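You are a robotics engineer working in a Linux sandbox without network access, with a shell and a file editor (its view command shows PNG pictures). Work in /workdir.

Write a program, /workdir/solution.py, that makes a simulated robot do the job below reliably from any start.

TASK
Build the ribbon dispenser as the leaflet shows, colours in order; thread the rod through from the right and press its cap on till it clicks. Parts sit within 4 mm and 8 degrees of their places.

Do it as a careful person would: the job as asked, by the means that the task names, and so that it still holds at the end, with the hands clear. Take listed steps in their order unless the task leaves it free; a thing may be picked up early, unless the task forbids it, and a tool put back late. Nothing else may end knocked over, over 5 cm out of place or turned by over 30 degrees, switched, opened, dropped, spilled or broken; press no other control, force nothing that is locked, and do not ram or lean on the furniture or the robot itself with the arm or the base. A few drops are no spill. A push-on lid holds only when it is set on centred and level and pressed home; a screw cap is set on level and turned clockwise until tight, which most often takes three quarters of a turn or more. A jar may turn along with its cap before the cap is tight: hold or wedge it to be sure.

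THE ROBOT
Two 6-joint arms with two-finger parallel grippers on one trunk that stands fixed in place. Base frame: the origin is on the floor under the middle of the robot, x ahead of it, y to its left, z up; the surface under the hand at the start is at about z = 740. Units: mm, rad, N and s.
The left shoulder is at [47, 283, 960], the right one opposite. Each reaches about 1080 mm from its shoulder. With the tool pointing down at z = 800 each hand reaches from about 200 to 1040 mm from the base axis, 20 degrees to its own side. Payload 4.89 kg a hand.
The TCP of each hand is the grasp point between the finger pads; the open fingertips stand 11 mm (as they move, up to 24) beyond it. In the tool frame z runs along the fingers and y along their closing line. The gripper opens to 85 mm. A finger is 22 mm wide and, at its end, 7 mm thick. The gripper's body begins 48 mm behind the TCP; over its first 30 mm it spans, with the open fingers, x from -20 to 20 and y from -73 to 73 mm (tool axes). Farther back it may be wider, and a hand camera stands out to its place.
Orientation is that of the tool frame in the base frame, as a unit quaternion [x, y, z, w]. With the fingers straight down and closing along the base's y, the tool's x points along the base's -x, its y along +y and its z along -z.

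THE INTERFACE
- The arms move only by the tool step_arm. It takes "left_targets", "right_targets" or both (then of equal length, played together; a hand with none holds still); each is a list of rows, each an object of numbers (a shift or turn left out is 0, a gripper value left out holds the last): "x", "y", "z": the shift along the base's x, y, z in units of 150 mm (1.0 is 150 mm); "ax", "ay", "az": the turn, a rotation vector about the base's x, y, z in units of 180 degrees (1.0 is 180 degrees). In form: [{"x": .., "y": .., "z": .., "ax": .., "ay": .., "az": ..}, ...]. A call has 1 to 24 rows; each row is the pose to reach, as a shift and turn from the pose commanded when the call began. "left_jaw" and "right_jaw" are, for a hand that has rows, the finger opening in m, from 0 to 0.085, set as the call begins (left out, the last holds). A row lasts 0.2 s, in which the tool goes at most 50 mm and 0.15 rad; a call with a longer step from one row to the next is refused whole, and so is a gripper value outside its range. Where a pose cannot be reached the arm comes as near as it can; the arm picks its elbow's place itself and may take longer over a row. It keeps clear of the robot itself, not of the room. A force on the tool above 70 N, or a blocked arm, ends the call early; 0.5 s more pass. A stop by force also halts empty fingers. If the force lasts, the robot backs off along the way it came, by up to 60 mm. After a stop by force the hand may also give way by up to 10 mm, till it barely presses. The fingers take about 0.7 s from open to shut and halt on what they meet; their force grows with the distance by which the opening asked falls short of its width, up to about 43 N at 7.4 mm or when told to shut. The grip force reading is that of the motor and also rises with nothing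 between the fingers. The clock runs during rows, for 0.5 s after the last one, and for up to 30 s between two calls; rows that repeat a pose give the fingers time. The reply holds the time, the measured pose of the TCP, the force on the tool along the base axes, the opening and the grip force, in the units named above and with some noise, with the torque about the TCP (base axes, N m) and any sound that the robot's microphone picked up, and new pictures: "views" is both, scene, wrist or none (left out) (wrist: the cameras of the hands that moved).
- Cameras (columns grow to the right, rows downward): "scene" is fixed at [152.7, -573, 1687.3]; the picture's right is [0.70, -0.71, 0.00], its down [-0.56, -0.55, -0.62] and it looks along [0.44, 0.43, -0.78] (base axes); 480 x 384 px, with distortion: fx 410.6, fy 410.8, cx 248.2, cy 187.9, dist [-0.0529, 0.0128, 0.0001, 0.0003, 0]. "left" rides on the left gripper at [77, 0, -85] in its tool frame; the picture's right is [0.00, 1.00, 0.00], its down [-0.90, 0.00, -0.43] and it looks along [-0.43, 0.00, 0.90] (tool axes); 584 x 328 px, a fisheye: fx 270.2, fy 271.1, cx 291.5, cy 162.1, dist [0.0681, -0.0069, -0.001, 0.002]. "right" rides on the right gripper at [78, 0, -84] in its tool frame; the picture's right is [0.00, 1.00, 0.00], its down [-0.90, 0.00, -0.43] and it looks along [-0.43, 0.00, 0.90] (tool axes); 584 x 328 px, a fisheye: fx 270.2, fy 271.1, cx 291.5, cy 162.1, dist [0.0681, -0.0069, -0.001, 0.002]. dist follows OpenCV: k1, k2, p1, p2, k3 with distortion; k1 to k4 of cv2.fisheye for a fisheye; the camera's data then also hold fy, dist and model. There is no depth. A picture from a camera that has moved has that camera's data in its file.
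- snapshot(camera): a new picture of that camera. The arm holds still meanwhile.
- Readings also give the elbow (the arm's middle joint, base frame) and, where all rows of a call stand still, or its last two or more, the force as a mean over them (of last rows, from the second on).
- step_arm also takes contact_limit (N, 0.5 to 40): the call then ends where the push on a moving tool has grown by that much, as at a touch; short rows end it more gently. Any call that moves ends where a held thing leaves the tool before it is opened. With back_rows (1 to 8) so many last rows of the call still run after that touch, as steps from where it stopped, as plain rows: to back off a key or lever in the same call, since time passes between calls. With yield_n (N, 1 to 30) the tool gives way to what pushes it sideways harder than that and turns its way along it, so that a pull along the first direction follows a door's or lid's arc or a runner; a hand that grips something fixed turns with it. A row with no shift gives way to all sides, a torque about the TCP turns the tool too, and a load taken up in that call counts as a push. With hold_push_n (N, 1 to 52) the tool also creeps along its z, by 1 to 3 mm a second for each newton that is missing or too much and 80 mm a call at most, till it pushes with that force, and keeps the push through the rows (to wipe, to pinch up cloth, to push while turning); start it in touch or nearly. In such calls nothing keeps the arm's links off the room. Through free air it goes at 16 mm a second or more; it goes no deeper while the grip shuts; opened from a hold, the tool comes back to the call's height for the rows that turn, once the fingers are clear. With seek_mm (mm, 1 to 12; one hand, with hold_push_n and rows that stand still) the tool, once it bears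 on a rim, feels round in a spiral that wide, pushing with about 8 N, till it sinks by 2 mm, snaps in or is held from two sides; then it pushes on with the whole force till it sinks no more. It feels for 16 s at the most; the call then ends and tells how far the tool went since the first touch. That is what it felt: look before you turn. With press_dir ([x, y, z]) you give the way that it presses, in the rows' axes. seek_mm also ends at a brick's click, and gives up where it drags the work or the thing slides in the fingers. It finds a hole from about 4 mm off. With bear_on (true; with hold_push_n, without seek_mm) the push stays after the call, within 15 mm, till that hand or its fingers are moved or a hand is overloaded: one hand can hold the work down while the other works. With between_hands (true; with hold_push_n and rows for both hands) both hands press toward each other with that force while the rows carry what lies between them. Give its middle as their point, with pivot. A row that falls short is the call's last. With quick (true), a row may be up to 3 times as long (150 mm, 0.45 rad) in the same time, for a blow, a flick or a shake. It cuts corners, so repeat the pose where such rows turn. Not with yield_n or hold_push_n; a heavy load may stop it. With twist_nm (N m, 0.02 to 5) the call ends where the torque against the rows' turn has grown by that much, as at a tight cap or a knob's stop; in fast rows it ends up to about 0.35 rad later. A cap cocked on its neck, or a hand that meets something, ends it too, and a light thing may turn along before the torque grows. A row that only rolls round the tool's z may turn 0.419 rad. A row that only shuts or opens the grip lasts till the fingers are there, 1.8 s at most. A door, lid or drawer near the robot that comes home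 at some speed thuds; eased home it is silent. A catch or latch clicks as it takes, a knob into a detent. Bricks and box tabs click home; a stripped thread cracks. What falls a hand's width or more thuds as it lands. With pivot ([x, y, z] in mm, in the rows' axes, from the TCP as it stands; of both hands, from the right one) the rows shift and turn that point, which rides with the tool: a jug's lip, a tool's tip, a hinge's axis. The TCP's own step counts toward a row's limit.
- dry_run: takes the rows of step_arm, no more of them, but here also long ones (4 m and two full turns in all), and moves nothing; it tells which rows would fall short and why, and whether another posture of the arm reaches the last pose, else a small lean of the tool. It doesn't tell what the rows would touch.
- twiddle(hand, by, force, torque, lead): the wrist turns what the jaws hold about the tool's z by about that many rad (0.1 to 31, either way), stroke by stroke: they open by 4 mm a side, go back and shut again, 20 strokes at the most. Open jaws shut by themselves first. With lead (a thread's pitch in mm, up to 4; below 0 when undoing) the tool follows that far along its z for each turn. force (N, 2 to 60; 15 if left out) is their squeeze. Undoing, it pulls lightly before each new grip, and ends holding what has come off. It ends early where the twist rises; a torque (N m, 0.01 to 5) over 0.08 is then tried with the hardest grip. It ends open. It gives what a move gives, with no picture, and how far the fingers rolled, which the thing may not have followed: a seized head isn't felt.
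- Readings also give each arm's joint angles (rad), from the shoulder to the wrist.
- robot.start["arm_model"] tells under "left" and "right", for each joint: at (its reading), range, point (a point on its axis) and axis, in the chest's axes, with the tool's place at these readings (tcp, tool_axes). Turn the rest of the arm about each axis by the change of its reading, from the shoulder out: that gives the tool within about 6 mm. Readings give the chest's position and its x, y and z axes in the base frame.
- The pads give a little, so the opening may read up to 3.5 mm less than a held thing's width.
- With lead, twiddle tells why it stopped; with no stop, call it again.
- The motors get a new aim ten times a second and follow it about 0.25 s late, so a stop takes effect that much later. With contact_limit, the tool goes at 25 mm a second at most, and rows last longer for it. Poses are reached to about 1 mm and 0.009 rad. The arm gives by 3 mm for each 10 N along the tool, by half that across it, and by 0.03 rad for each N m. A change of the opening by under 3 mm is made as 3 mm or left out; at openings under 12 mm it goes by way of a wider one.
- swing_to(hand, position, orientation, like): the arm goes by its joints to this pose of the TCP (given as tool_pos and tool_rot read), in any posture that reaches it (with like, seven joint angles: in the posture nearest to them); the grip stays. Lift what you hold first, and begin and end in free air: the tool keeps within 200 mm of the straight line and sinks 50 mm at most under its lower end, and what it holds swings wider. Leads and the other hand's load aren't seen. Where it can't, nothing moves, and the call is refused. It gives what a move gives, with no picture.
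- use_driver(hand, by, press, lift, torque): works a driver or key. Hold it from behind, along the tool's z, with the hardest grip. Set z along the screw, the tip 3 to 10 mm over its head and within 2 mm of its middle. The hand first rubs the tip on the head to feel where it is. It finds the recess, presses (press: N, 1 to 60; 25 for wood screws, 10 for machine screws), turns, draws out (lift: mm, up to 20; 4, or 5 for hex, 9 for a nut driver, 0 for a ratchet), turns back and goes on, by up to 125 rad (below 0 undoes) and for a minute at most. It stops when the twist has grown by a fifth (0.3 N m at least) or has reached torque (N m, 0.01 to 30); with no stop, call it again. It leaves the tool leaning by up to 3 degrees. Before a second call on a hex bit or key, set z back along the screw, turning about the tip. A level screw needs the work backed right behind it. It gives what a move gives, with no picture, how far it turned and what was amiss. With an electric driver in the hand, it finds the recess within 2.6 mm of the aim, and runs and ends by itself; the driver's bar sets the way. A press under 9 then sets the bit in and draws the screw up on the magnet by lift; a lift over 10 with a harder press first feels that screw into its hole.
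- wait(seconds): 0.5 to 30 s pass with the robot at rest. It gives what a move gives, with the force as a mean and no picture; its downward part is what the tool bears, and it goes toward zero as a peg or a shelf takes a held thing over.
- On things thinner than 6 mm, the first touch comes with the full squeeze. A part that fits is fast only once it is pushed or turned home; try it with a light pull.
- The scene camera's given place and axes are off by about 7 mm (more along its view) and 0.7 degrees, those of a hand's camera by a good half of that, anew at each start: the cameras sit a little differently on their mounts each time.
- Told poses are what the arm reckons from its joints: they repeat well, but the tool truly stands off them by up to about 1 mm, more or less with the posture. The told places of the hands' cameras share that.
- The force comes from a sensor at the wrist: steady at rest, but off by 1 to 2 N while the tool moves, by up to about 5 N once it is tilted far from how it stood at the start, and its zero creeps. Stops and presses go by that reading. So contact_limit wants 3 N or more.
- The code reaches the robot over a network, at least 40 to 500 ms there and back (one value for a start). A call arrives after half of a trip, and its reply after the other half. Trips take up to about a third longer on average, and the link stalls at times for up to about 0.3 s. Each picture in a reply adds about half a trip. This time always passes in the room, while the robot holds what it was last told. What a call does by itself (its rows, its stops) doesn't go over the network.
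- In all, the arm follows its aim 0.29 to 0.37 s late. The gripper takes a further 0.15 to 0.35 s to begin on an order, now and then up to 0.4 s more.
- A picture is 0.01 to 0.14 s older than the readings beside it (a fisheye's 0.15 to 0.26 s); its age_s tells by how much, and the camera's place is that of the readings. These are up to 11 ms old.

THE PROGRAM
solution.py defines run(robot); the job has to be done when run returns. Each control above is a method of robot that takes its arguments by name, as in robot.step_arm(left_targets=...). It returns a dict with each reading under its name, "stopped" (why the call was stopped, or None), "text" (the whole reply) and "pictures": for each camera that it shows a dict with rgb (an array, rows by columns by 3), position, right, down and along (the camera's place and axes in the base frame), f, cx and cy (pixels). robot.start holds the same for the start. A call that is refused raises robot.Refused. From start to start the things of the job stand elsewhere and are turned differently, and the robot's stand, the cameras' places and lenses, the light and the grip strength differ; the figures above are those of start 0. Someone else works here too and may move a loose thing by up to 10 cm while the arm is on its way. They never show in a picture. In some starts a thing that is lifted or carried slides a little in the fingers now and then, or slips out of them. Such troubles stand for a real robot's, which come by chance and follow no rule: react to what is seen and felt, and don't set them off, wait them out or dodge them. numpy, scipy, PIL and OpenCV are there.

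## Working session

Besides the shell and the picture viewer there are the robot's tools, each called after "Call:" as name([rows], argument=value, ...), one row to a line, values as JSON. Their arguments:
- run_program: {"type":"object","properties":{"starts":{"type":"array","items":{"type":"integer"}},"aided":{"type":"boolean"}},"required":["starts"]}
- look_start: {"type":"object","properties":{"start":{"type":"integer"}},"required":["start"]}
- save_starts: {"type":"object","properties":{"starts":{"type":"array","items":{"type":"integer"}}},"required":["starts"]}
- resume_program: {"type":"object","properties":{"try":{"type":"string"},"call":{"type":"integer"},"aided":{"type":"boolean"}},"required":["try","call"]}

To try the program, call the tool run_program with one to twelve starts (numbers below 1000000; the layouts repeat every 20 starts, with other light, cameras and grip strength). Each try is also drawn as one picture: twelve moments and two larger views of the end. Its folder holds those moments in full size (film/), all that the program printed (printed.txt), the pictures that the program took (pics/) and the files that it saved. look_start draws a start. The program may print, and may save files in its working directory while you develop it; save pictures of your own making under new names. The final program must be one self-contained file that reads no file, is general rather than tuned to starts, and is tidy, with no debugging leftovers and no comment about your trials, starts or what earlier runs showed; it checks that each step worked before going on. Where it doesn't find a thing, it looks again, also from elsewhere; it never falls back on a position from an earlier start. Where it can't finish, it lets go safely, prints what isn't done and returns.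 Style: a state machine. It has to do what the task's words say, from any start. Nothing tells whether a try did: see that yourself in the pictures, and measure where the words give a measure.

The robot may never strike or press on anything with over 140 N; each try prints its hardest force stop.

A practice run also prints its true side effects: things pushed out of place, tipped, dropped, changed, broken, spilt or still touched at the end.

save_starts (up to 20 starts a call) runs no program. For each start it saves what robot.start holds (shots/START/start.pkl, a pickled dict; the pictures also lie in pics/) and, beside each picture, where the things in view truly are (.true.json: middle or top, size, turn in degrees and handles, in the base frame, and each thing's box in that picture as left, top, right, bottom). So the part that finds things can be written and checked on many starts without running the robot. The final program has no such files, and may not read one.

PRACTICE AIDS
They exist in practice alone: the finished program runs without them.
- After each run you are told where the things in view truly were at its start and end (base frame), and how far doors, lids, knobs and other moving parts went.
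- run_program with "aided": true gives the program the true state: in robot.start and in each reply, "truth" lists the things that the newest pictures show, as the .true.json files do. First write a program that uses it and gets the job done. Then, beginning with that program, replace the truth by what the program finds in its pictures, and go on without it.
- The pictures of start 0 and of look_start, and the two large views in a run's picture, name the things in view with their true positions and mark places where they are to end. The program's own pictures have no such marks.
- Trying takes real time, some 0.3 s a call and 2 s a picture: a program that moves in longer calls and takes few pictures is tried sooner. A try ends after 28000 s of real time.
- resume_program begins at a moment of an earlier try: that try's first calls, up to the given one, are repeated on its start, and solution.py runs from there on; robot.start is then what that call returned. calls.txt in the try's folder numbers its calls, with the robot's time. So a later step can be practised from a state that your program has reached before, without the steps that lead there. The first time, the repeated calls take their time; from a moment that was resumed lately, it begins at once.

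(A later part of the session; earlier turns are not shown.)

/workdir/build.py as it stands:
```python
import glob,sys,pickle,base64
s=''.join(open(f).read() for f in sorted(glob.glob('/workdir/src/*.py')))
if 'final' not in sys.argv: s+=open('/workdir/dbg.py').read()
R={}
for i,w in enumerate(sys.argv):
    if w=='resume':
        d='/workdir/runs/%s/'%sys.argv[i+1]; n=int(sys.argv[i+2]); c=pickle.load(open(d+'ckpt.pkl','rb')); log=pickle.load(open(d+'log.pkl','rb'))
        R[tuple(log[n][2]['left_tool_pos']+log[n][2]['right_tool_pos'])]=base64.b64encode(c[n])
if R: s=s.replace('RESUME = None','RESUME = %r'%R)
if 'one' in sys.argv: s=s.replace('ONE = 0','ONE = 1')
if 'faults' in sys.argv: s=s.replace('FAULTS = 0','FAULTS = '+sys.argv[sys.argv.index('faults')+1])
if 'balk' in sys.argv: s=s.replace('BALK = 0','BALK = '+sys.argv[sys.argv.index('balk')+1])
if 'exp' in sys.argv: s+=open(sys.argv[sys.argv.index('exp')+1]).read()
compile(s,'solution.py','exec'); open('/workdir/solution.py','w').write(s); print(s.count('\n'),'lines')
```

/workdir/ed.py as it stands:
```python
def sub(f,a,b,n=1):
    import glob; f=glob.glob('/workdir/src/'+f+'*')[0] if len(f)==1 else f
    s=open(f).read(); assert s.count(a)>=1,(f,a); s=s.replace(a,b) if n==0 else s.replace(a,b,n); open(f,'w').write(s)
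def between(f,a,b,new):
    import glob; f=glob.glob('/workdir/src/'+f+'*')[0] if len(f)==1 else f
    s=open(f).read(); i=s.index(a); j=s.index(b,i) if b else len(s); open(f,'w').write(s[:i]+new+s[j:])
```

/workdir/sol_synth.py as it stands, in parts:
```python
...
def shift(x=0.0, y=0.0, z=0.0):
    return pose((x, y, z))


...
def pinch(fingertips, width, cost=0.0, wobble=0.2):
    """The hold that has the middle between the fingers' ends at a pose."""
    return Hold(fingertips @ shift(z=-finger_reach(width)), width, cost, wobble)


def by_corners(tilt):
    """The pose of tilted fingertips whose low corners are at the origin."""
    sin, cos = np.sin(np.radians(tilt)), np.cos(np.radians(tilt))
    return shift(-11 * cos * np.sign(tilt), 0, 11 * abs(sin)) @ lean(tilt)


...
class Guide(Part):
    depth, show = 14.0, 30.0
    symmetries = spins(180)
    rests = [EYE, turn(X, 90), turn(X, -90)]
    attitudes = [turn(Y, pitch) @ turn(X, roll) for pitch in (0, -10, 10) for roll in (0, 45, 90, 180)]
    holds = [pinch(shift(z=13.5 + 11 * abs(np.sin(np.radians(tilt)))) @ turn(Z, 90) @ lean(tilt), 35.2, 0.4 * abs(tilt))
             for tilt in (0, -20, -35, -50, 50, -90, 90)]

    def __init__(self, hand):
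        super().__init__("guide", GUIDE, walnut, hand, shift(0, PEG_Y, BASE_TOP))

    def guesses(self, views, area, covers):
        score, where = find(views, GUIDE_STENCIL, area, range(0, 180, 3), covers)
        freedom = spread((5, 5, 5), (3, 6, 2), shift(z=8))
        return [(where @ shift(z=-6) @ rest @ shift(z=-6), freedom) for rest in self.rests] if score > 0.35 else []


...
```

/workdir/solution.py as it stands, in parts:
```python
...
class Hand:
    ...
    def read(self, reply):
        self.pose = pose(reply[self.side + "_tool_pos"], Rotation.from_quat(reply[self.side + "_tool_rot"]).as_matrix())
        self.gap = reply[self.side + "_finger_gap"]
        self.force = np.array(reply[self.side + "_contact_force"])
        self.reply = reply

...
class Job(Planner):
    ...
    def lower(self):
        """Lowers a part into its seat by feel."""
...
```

```bash
cd /workdir && pkill -f synth.py; python - <<'E'
from ed import *
sub('g','''             for tilt in (0, -20, -35, -50, 50, -90, 90)]
''','''             for tilt in (0, -20, -35, -50, 50, -90, 90)]
    holds += [pinch(shift(z=2) @ by_corners(tilt), 16.0, 40) for tilt in (-45, -25)]
''')
E
python build.py && cp solution.py sol_synth.py && (timeout 560 python synth.py 245 2>&1 | tail -3 | cut -c1-400)
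```

```text
2456 lines
245 (576, -50) OK 295 cpu 59 #270 SET_DOWN guide
```

```bash
cd /workdir && seq 0 19 | timeout 575 xargs -P2 -I{} sh -c 'echo {} $(python mock.py {} 2>&1 | tail -1)' | cut -c1-100
```

```text
0 0 calls 272 pics 97 clock 730 cpu 38
1 1 calls 290 pics 101 clock 779 cpu 43
2 2 calls 285 pics 101 clock 755 cpu 42
3 3 calls 291 pics 101 clock 787 cpu 67
4 4 calls 291 pics 101 clock 793 cpu 53
5 5 calls 289 pics 101 clock 772 cpu 43
6 6 calls 286 pics 101 clock 768 cpu 34
7 7 calls 288 pics 101 clock 777 cpu 37
8 8 calls 273 pics 97 clock 728 cpu 51
9 9 calls 292 pics 101 clock 784 cpu 43
10 10 calls 292 pics 100 clock 797 cpu 45
11 11 calls 289 pics 101 clock 777 cpu 38
```

```bash
cd /workdir && seq 12 19 | timeout 575 xargs -P2 -I{} sh -c 'echo {} $(python mock.py {} 2>&1 | tail -1)' | cut -c1-100
```

```text
13 13 calls 289 pics 101 clock 785 cpu 53
12 12 calls 304 pics 105 clock 831 cpu 65
14 14 calls 290 pics 101 clock 783 cpu 64
15 15 calls 289 pics 101 clock 789 cpu 54
16 16 calls 288 pics 101 clock 776 cpu 57
17 17 calls 288 pics 101 clock 783 cpu 63
18 18 calls 292 pics 101 clock 795 cpu 61
19 19 calls 287 pics 101 clock 774 cpu 46
```

```bash
cd /workdir && cat src/a_geometry.py src/b_shapes.py
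```

```text
"""Builds the ribbon dispenser of the leaflet with two arms and their hand cameras.

Lengths are in mm, angles in degrees unless a name says otherwise, poses are 4 x 4 matrices.
"""
from contextlib import suppress
from copy import copy
from enum import Enum
from functools import cached_property, lru_cache
from itertools import chain, product
from typing import NamedTuple

import cv2
import numpy as np
from scipy import fft
from scipy.ndimage import gaussian_filter1d
from scipy.spatial.transform import Rotation

# ====================================================================== geometry

X, Y, Z = np.eye(3)
EYE = np.eye(4)


def pose(position=(0, 0, 0), rotation=np.eye(3)):
    result = np.eye(4)
    result[:3, :3], result[:3, 3] = rotation, position
    return result


def shift(x=0.0, y=0.0, z=0.0):
    return pose((x, y, z))


def turn(axis, degrees):
    return twist(np.r_[0, 0, 0, np.asarray(axis) * np.radians(degrees)])


def twist(step):
    """The pose of a shift and a rotation vector (rad)."""
    return pose(step[:3], Rotation.from_rotvec(step[3:]).as_matrix())


def untwist(frame):
    return np.r_[frame[:3, 3], Rotation.from_matrix(frame[:3, :3]).as_rotvec()]


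def flat(x, y, z, yaw):
    return shift(x, y, z) @ turn(Z, yaw)


def inverse(frame):
    return pose(-frame[:3, :3].T @ frame[:3, 3], frame[:3, :3].T)


def carry(frame, points):
    return np.asarray(points, float) @ frame[:3, :3].T + frame[:3, 3]


def unit(vectors):
    return vectors / (np.linalg.norm(vectors, axis=-1, keepdims=True) + 1e-12)


def angle_between(a, b):
    return np.degrees(np.arccos(np.clip(unit(a) @ unit(b), -1, 1)))


def yaw_of(frame):
    return np.degrees(np.arctan2(frame[1, 0], frame[0, 0]))


def wrap(degrees):
    return (degrees + 180) % 360 - 180


def apart(a, b):
    """Distance and angle between two poses."""
    step = untwist(inverse(a) @ b)
    return np.linalg.norm(step[:3]), np.degrees(np.linalg.norm(step[3:]))


def swing(a, b):
    """The smallest rotation that takes direction a to direction b."""
    return turn(unit(np.cross(a, b)), angle_between(a, b))


def leaning(degrees, azimuths):
    """Rotations by one angle about several level axes."""
    return [turn(turn(Z, azimuth)[:3, 0], degrees) for azimuth in azimuths]


def ramp(values, low, high):
    return np.clip((values - low) / (high - low), 0, 1)


def rectangle(x0, x1, y0, y1):
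    return np.array([[x0, y0], [x1, y0], [x1, y1], [x0, y1]], float)


def arc(radius, start=0.0, sweep=360.0, centre=(0, 0)):
    count = int(sweep / (9 if radius > 15 else 15))
    angles = np.radians(start + np.linspace(0, sweep, count + 1))
    points = np.c_[np.cos(angles), np.sin(angles)] * radius + centre
    return points[:-1] if sweep == 360 else points


class Solid:
    """A convex solid between two outlines that lie at two heights of a frame."""

    def __init__(self, outline, low, high, frame=EYE, top=None):
        count = len(outline)
        lower = carry(frame, np.c_[outline, np.full(count, low)])
        upper = carry(frame, np.c_[outline if top is None else top, np.full(count, high)])
        self.corners = np.r_[lower, upper]
        self.middle = self.corners.mean(0)
        self.radius = np.linalg.norm(self.corners - self.middle, axis=1).max()
        sides = unit(np.cross(np.roll(lower, -1, 0) - lower, upper - lower))
        sides *= np.sign(((lower - self.middle) * sides).sum(1))[:, None]
        up = frame[:3, 2]
        self.normals = np.r_[sides, [-up, up]]
        self.offsets = (self.corners @ self.normals.T).max(0)
        self.edges = []
        for i in range(count):
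            j = (i + 1) % count
            self.edges += [(lower[i], lower[j], sides[i], -up), (upper[i], upper[j], sides[i], up),
                           (lower[i], upper[i], sides[i], sides[i - 1])]
        self.skin = np.concatenate([np.linspace(a, b, 2 + int(np.linalg.norm(b - a) / 30)) for a, b, *_ in self.edges])

    def distance(self, points):
        """How far points lie outside, at least; negative inside."""
        heights = points @ self.normals.T - self.offsets
        aside, beyond = heights[:, :-2].max(1), heights[:, -2:].max(1)
        return np.where(np.minimum(aside, beyond) > 0, np.hypot(aside, beyond), np.maximum(aside, beyond))

    def hides(self, points, eye, margin):
        """Which points the solid, grown by a margin, hides from an eye."""
        height = points @ self.normals.T - self.offsets - margin
        rate = (eye - points) @ self.normals.T
        rate = np.where(abs(rate) < 1e-9, 1e-9, rate)
        crossing = -height / rate
        enter = np.where(rate < 0, crossing, 0).max(1)
        leave = np.where(rate > 0, crossing, 1).min(1)
        return np.maximum(enter, 0) < np.minimum(leave, 1)


def box(x0, x1, y0, y1, z0, z1):
    return Solid(rectangle(x0, x1, y0, y1), z0, z1)


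def marking(outline, height, frame=EYE, facing=1):
    """The edges of a flat outline on a face: a slot, a hole or a label."""
    points, normal = carry(frame, np.c_[outline, np.full(len(outline), height)]), facing * frame[:3, 2]
    return [(a, b, normal, normal) for a, b in zip(points, np.roll(points, -1, 0))]


class Shape:
    """Convex solids, with points strung along the edges that a picture can show."""

    def __init__(self, solids, markings=(), step=3.0, unseen=()):
        self.solids = list(solids) + list(unseen)
        rows = []
        edges = [(edge, False) for solid in solids for edge in solid.edges] + [(edge, True) for edge in markings]
        for (a, b, left, right), drawn in edges:
            count = max(1, int(round(np.linalg.norm(b - a) / step)))
            sharp = left @ right > 0.99 if drawn else left @ right < 0.6
            rows += [np.r_[a + (b - a) * (k + 0.5) / count, unit(b - a), left, right, sharp] for k in range(count)]
        rows = np.array(rows)
        self.points, self.tangents, self.left, self.right = np.split(rows[:, :12], 4, axis=1)
        self.sharp = rows[:, 12] > 0
        self.skin = np.concatenate([solid.corners for solid in self.solids] + [self.points[self.sharp]])
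        self.middle = (self.skin.min(0) + self.skin.max(0)) / 2
        self.radius = np.linalg.norm(self.skin - self.middle, axis=1).max()

    @cached_property
    def core(self):
        """Points that are strewn through its inside."""
        points = np.random.default_rng(0).uniform(self.skin.min(0), self.skin.max(0), (6000, 3))
        return points[np.min([solid.distance(points) for solid in self.solids], 0) < -1.5][:150]

    def outline(self, eye):
        """Which edge points face an eye as a contour or as a crease."""
        sight = unit(eye - self.points)
        left, right = (sight * self.left).sum(1), (sight * self.right).sum(1)
        contour = (left > 0) != (right > 0)
        crease = self.sharp & (np.minimum(left, right) > 0.15)
        return (contour | crease) & (abs((sight * self.tangents).sum(1)) < 0.97)

    def shown(self, eye):
        """The numbers of the edge points that an eye can see."""
        chosen = np.flatnonzero(self.outline(eye))
        return chosen[~self.hides(self.points[chosen], eye, -0.3)]

    def bottom(self, where):
        return carry(where, self.skin)[:, 2].min()

    def standing(self, rotation, point):
        """The pose, so turned, with the middle over a point and the bottom at its height."""
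        middle = carry(rotation, self.middle)
        return shift(point[0] - middle[0], point[1] - middle[1], point[2] - self.bottom(rotation)) @ rotation

    def hides(self, points, eye, margin):
        hidden = np.zeros(len(points), bool)
        way = unit(eye - points)
        for solid in self.solids:
            near = np.linalg.norm(np.cross(solid.middle - points, way), axis=1) < solid.radius + 2 * abs(margin)
            near &= ~hidden
            if near.any():
                hidden[near] = solid.hides(points[near], eye, margin)
        return hidden

    def distance(self, points, limit=40.0):
        """The least distance of points from the shape, up to a limit."""
        for solid in self.solids:
            near = np.linalg.norm(points - solid.middle, axis=1) < solid.radius + limit
            if near.any():
                limit = min(limit, solid.distance(points[near]).min())
        return limit


def room_between(shape_a, pose_a, shape_b, pose_b, limit=40.0):
    """About how far apart two shapes are, up to a limit; negative where they overlap."""
    b_in_a = inverse(pose_a) @ pose_b
    if np.linalg.norm(carry(b_in_a, shape_b.middle) - shape_a.middle) > shape_a.radius + shape_b.radius + limit:
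        return limit
    limit = shape_a.distance(carry(b_in_a, shape_b.skin), limit)
    return shape_b.distance(carry(inverse(b_in_a), shape_a.skin), limit)


# ====================================================================== the things of the job

TABLE_Z = 740.0
BOARD_TOP, BOARD_HALF = 14.0, (115.0, 130.0)
BASE_TOP = 22.0
SLOT_DEPTH = 10.0
SLOT_Y = 8.0
HOLE_HEIGHT = 38.5
AXIS_HEIGHT = BASE_TOP - SLOT_DEPTH + HOLE_HEIGHT
END_X = 82.0
DIVIDER_XS = (-48.0, -16.0, 16.0, 48.0)
ROLL_XS = {"white": -64.0, "green": -32.0, "red": 0.0, "yellow": 32.0, "purple": 64.0}
PEG_X, PEG_Y = 88.0, -42.0
ROD_SHAFT, ROD_HEAD = 186.0, 16.0
ALONG_X = pose(rotation=np.array([Y, Z, X]).T)

# Where the parts wait, in the frames of their boards.
END_PLATE_STANDS = ((-19.5, 5.0), (-80.5, 5.0))
DIVIDER_STANDS = ((80.7, 85.0), (26.9, 85.0), (-26.9, 85.0), (-80.7, 85.0))
ROD_STAND = (87.0, -102.0, 28.0)


def plate_shape(thickness, width, height, bore):
    """Origin in the middle of the foot, x across the faces, z up."""
    outline = np.r_[[[width / 2, 0]], arc(width / 2, 0, 180, (0, height - width / 2)), [[-width / 2, 0]]]
    hole = arc(bore / 2, centre=(0, HOLE_HEIGHT))
    holes = [edge for side in (-1, 1) for edge in marking(hole, side * thickness / 2, ALONG_X, side)]
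    return Shape([Solid(outline, -thickness / 2, thickness / 2, ALONG_X)], holes, 2.5)


def base_shape():
    """Origin under the middle, x toward the rod's head, the pegs at -y."""
    mouths = [(x, 2.6, 20.8) for x in DIVIDER_XS] + [(x, 4.6, 25.8) for x in (-END_X, END_X)]
    lines = [edge for x, half_x, half_y in mouths
             for edge in marking(rectangle(x - half_x, x + half_x, SLOT_Y - half_y, SLOT_Y + half_y), BASE_TOP)]
    pegs = [Solid(arc(2.5, centre=(x, PEG_Y))[::2], BASE_TOP, BASE_TOP + 14) for x in (-PEG_X, PEG_X)]
    wedges = [Solid(np.array([[11, 0], [23.5, 0], [23.5, 7]]) * [side, 1] + [SLOT_Y, BASE_TOP], x - 12, x + 12, ALONG_X)
              for x in ROLL_XS.values() for side in (-1, 1)]
    return Shape([box(-105, 105, -55, 55, 0, BASE_TOP)] + pegs, lines, unseen=wedges)


def roll_shape():
    """Origin in the middle, z along the bore."""
    rings = [edge for side in (-1, 1) for radius in (21.0, 5.5)
             for edge in marking(arc(radius), side * 12.5, facing=side)]
    return Shape([Solid(arc(28.0), -12.5, 12.5)], rings, 2.5)


def rod_shape():
    """Origin where the shaft leaves the head, x toward the head."""
    taper = Solid(arc(1.2), -ROD_SHAFT, 4 - ROD_SHAFT, ALONG_X, top=arc(3.3))
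    shaft = Solid(arc(3.3), 4 - ROD_SHAFT, 0, ALONG_X)
    chamfer = Solid(arc(11.0), ROD_HEAD - 2, ROD_HEAD, ALONG_X, top=arc(9.0))
    return Shape([taper, shaft, Solid(arc(11.0), 0, ROD_HEAD - 2, ALONG_X), chamfer], step=6.0)


def cap_shape():
    """Origin in the middle, open toward -z."""
    hole = marking(arc(5.5), -10, facing=-1)
    return Shape([Solid(arc(10.6), -10, 8), Solid(arc(10.6), 8, 10, top=arc(8.6))], hole, 2.0)


def guide_shape():
    """Origin under the middle, x along the bar, z along the teeth."""
    teeth = [box(x - 1.6, x + 1.6, -4, 4, 12, 26) for x in (-80, -48, -16, 16, 48, 80)]
    holes = [edge for x in (-PEG_X, PEG_X) for edge in marking(arc(3.0, centre=(x, 0))[::2], 12)]
    return Shape([box(-98, 98, -8, 8, 0, 12)] + teeth, holes, 2.5)


BOARD = Shape([Solid(rectangle(-1, 1, -1, 1) * BOARD_HALF, 0, BOARD_TOP)], step=4.0)
CRADLES = Shape([box(x - 5, x + 5, -113, -91, BOARD_TOP, 30) for x in (-56, 56)])
LEAFLET = Shape([Solid(np.array([[0, 0], [195, 0], [135, 268]]), -212, 212, ALONG_X)], step=12.0)
BASE = base_shape()
END_PLATE = plate_shape(8.0, 50.0, 63.5, 9.5)
DIVIDER = plate_shape(4.0, 40.0, 58.5, 12.0)
ROLL = roll_shape()
ROD = rod_shape()
CAP = cap_shape()
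GUIDE = guide_shape()


class Thing:
    """A thing of the job: its shape, and its pose on the table or in the tool frame of the hand that holds it."""

    def __init__(self, name, shape, place):
        self.name, self.shape, self.place = name, shape, place
        self.parent = None  # the hand that holds it, or the thing that it rides on

    @property
    def pose(self):
        return self.place if self.parent is None else self.parent.pose @ self.place

    @property
    def middle(self):
        return carry(self.pose, self.shape.middle)

    def put(self, where, parent=None):
        self.parent = parent
        self.place = where if parent is None else inverse(parent.pose) @ where

    def attach(self, parent):
        self.put(self.pose, parent)
        return self


# ====================================================================== the gripper

DOWN = turn(Y, 180)
CAMERA_IN_TOOL = pose((76.7, 0, -84.1), np.array([[0, 1, 0], [-0.903, 0, -0.43], [-0.43, 0, 0.903]]).T)


def finger_reach(gap):
    """How far the fingertips stand beyond the tool point at an opening."""
    return np.sqrt(57.5 ** 2 - (gap / 2 - 5.5) ** 2) - 33.7


def fingertip_shape(tip=9.5, inner=42.4, outer=50.3):
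    """The contour that the open fingers' ends show to their own camera."""
    lines = []
    for side in (-1, 1):
        path = np.array([[9, outer, tip - 6], [9, outer, tip - 1], [9, outer - 1, tip], [9, inner + 1, tip],
                         [7, inner, tip], [-7, inner, tip]]) * [1, side, 1]
        lines += [(a, b, -Z, -Z) for a, b in zip(path[::2], path[1::2])]
    return Shape([], lines, 1.0)


FINGERTIPS = fingertip_shape()


@lru_cache(maxsize=None)
def gripper_shape(gap, with_camera=True):
    tip, half = finger_reach(gap), gap / 2
    solids = [box(-20, 20, -42, 42, -100, -48), Solid(arc(38.0)[::2], -200, -97), box(-56, -37, -22, 22, -122, -79)]
    for side in (-1, 1):
        finger = np.array([[half, tip], [half + 7, tip], [half + 14, tip - 38], [half, tip - 38]])
        links = np.array([[half + 3, tip - 36], [half + 24, tip - 36], [half + 36, tip - 50], [40, -85], [6, -60]])
        links = cv2.convexHull(links.astype(np.float32))[:, 0]
        solids += [Solid(finger * [side, 1], -11, 11, ALONG_X), Solid(links * [side, 1], -19, 19, ALONG_X)]
    if with_camera:
        solids.append(Solid(rectangle(-15, 15, -16, 16), -28, 0, CAMERA_IN_TOOL))
    return Shape(solids, step=5.0)
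```

```bash
cd /workdir && python build.py final && awk 'length>120 {print FILENAME": "FNR": "length}' solution.py; grep -nE 'print\(|open\(|pickle|truth|TODO|debug' solution.py; python - <<'E'
import ast,re,collections
src=open('/workdir/solution.py').read(); t=ast.parse(src)
words=collections.Counter(re.findall(r'[A-Za-z_]\w*',src))
states={w.lower() for w in "SURVEY NEXT SEARCH LOCATE PUSH TAKE LIFT MOVE_BASE RETHINK SET_DOWN CARRY LINE_UP LOWER THREAD PRESS RELEASE VERIFY FREE_ROD INSPECT RECOVER GIVE_UP run".split()}
for n in ast.walk(t):
    if isinstance(n,(ast.FunctionDef,ast.ClassDef)) and words[n.name]<2 and n.name not in states: print('unused def',n.name)
    if isinstance(n,ast.Name) and isinstance(n.ctx,ast.Store) and words[n.id]<2: print('unused name',n.id,n.lineno)
    if isinstance(n,ast.Attribute) and isinstance(n.ctx,ast.Store) and words[n.attr]<2: print('unused attr',n.attr)
    if isinstance(n,(ast.Import,ast.ImportFrom)):
        for a in n.names:
            if words[a.asname or a.name]<2: print('unused import',a.name)
    if isinstance(n,ast.FunctionDef):
        loads={m.id for m in ast.walk(n) if isinstance(m,ast.Name) and isinstance(m.ctx,ast.Load)}
        for m in ast.walk(n):
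            if isinstance(m,ast.Name) and isinstance(m.ctx,ast.Store) and m.id not in loads and m.id!='_': print('unused local',n.name,m.id)
E
grep -n '#' solution.py | grep -v '# ====' | grep -v '# ----' | cut -c1-170 | head -70
```

```text
2327 lines
1991:                print(f"{state.name}: {trouble}")
2278:        print("Not seen in place: " + ", ".join(doubtful) if doubtful else "The dispenser is built.")
2306:        print("Not done:", ", ".join(undone or ["the last check" if self.parts else "anything"]))
244:# Where the parts wait, in the frames of their boards.
314:        self.parent = None  # the hand that holds it, or the thing that it rides on
386:        self.slack = EYE  # how far the arm stood off its told pose, as far as a fit has shown it
387:        self.blockers = []  # what stood in the way only while this picture was taken
390:        self.tool = self.told @ inverse(CAMERA_IN_TOOL)  # for the fingers in the picture only
485:        self.faint = 0.035 if masked else 0.3  # the size of a step that counts half
885:        self.thing, self.hints = thing, list(hints)  # fits that were not good enough to be it
915:    girth = 65.0  # the radius of its wrist and forearm
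924:        self.unloaded = np.zeros(3)  # the force read just before the load was taken
926:        self.aim, self.doubt = self.pose, 1.0  # the pose that the arm was last told, and the variance of that guess
1100:        self.front = None  # the table's near edge
1192:        if goal is hand.home:  # it may have to be drawn out from under the other arm first
1248:    tool: np.ndarray  # the tool's pose in the part's frame
1249:    width: float  # between the pads
1250:    cost: float  # what speaks against it
1251:    wobble: float  # by how much the part can tilt against the pads
1276:    axis = None  # of a round part
1277:    symmetries = [EYE]  # the poses that map it onto itself
1278:    rests = [EYE]  # the attitudes in which it lies on something level, the most useful first
1279:    attitudes = [EYE]  # a sample of those that it may have after a fall
1281:    good_fit = 0.5  # the least score of its edges in pictures
1282:    good_share = 0.45  # the least share of it that has its tone in pictures
1283:    off_tone = 1.0  # what a smaller share takes off the score
1284:    leeway = 0.0  # what is let off the score while it is known to be about
1285:    snug = spread((1, 1, 0.7), (1, 1, 1))  # how far off its pose can be in a stand or a seat
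1286:    way_out = Z  # from its seat, in the frame of the base
1287:    depth = SLOT_DEPTH  # how far from its seat it first can touch
1288:    show = 70.0  # how far from its seat both cameras measure it
1289:    watch_tilt = -30.0  # of the hand that looks on
1294:        self.hand = hand  # the one that puts it in
1295:        self.seat = seat  # the pose that it is to have in the frame of the base; for the base itself, on the table
1296:        self.niches = []  # the stand or seat that it may fall into: each a thing, and a pose in that thing's frame
1297:        self.freedom = self.loose(EYE)  # how far off its pose can be
1298:        self.mirages = []  # where it seemed to be, and was not found on a closer look
1299:        self.misses = []  # the tool poses at which a grasp of it has failed
1494:# Where things are looked for, as x0, x1, y0, y1.
1664:            fits += self.hunt(part, views, floor + 45 * Z, reach, [])  # it may lie on top of the dispenser
1973:    PATIENCE = 16  # grasps and setbacks, for one part
1979:        self.hand = None  # the one that works on the part
1980:        self.spot = None  # where the part is to be set down, if not in its seat
1982:        self.setbacks = 0  # with the present hold
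```

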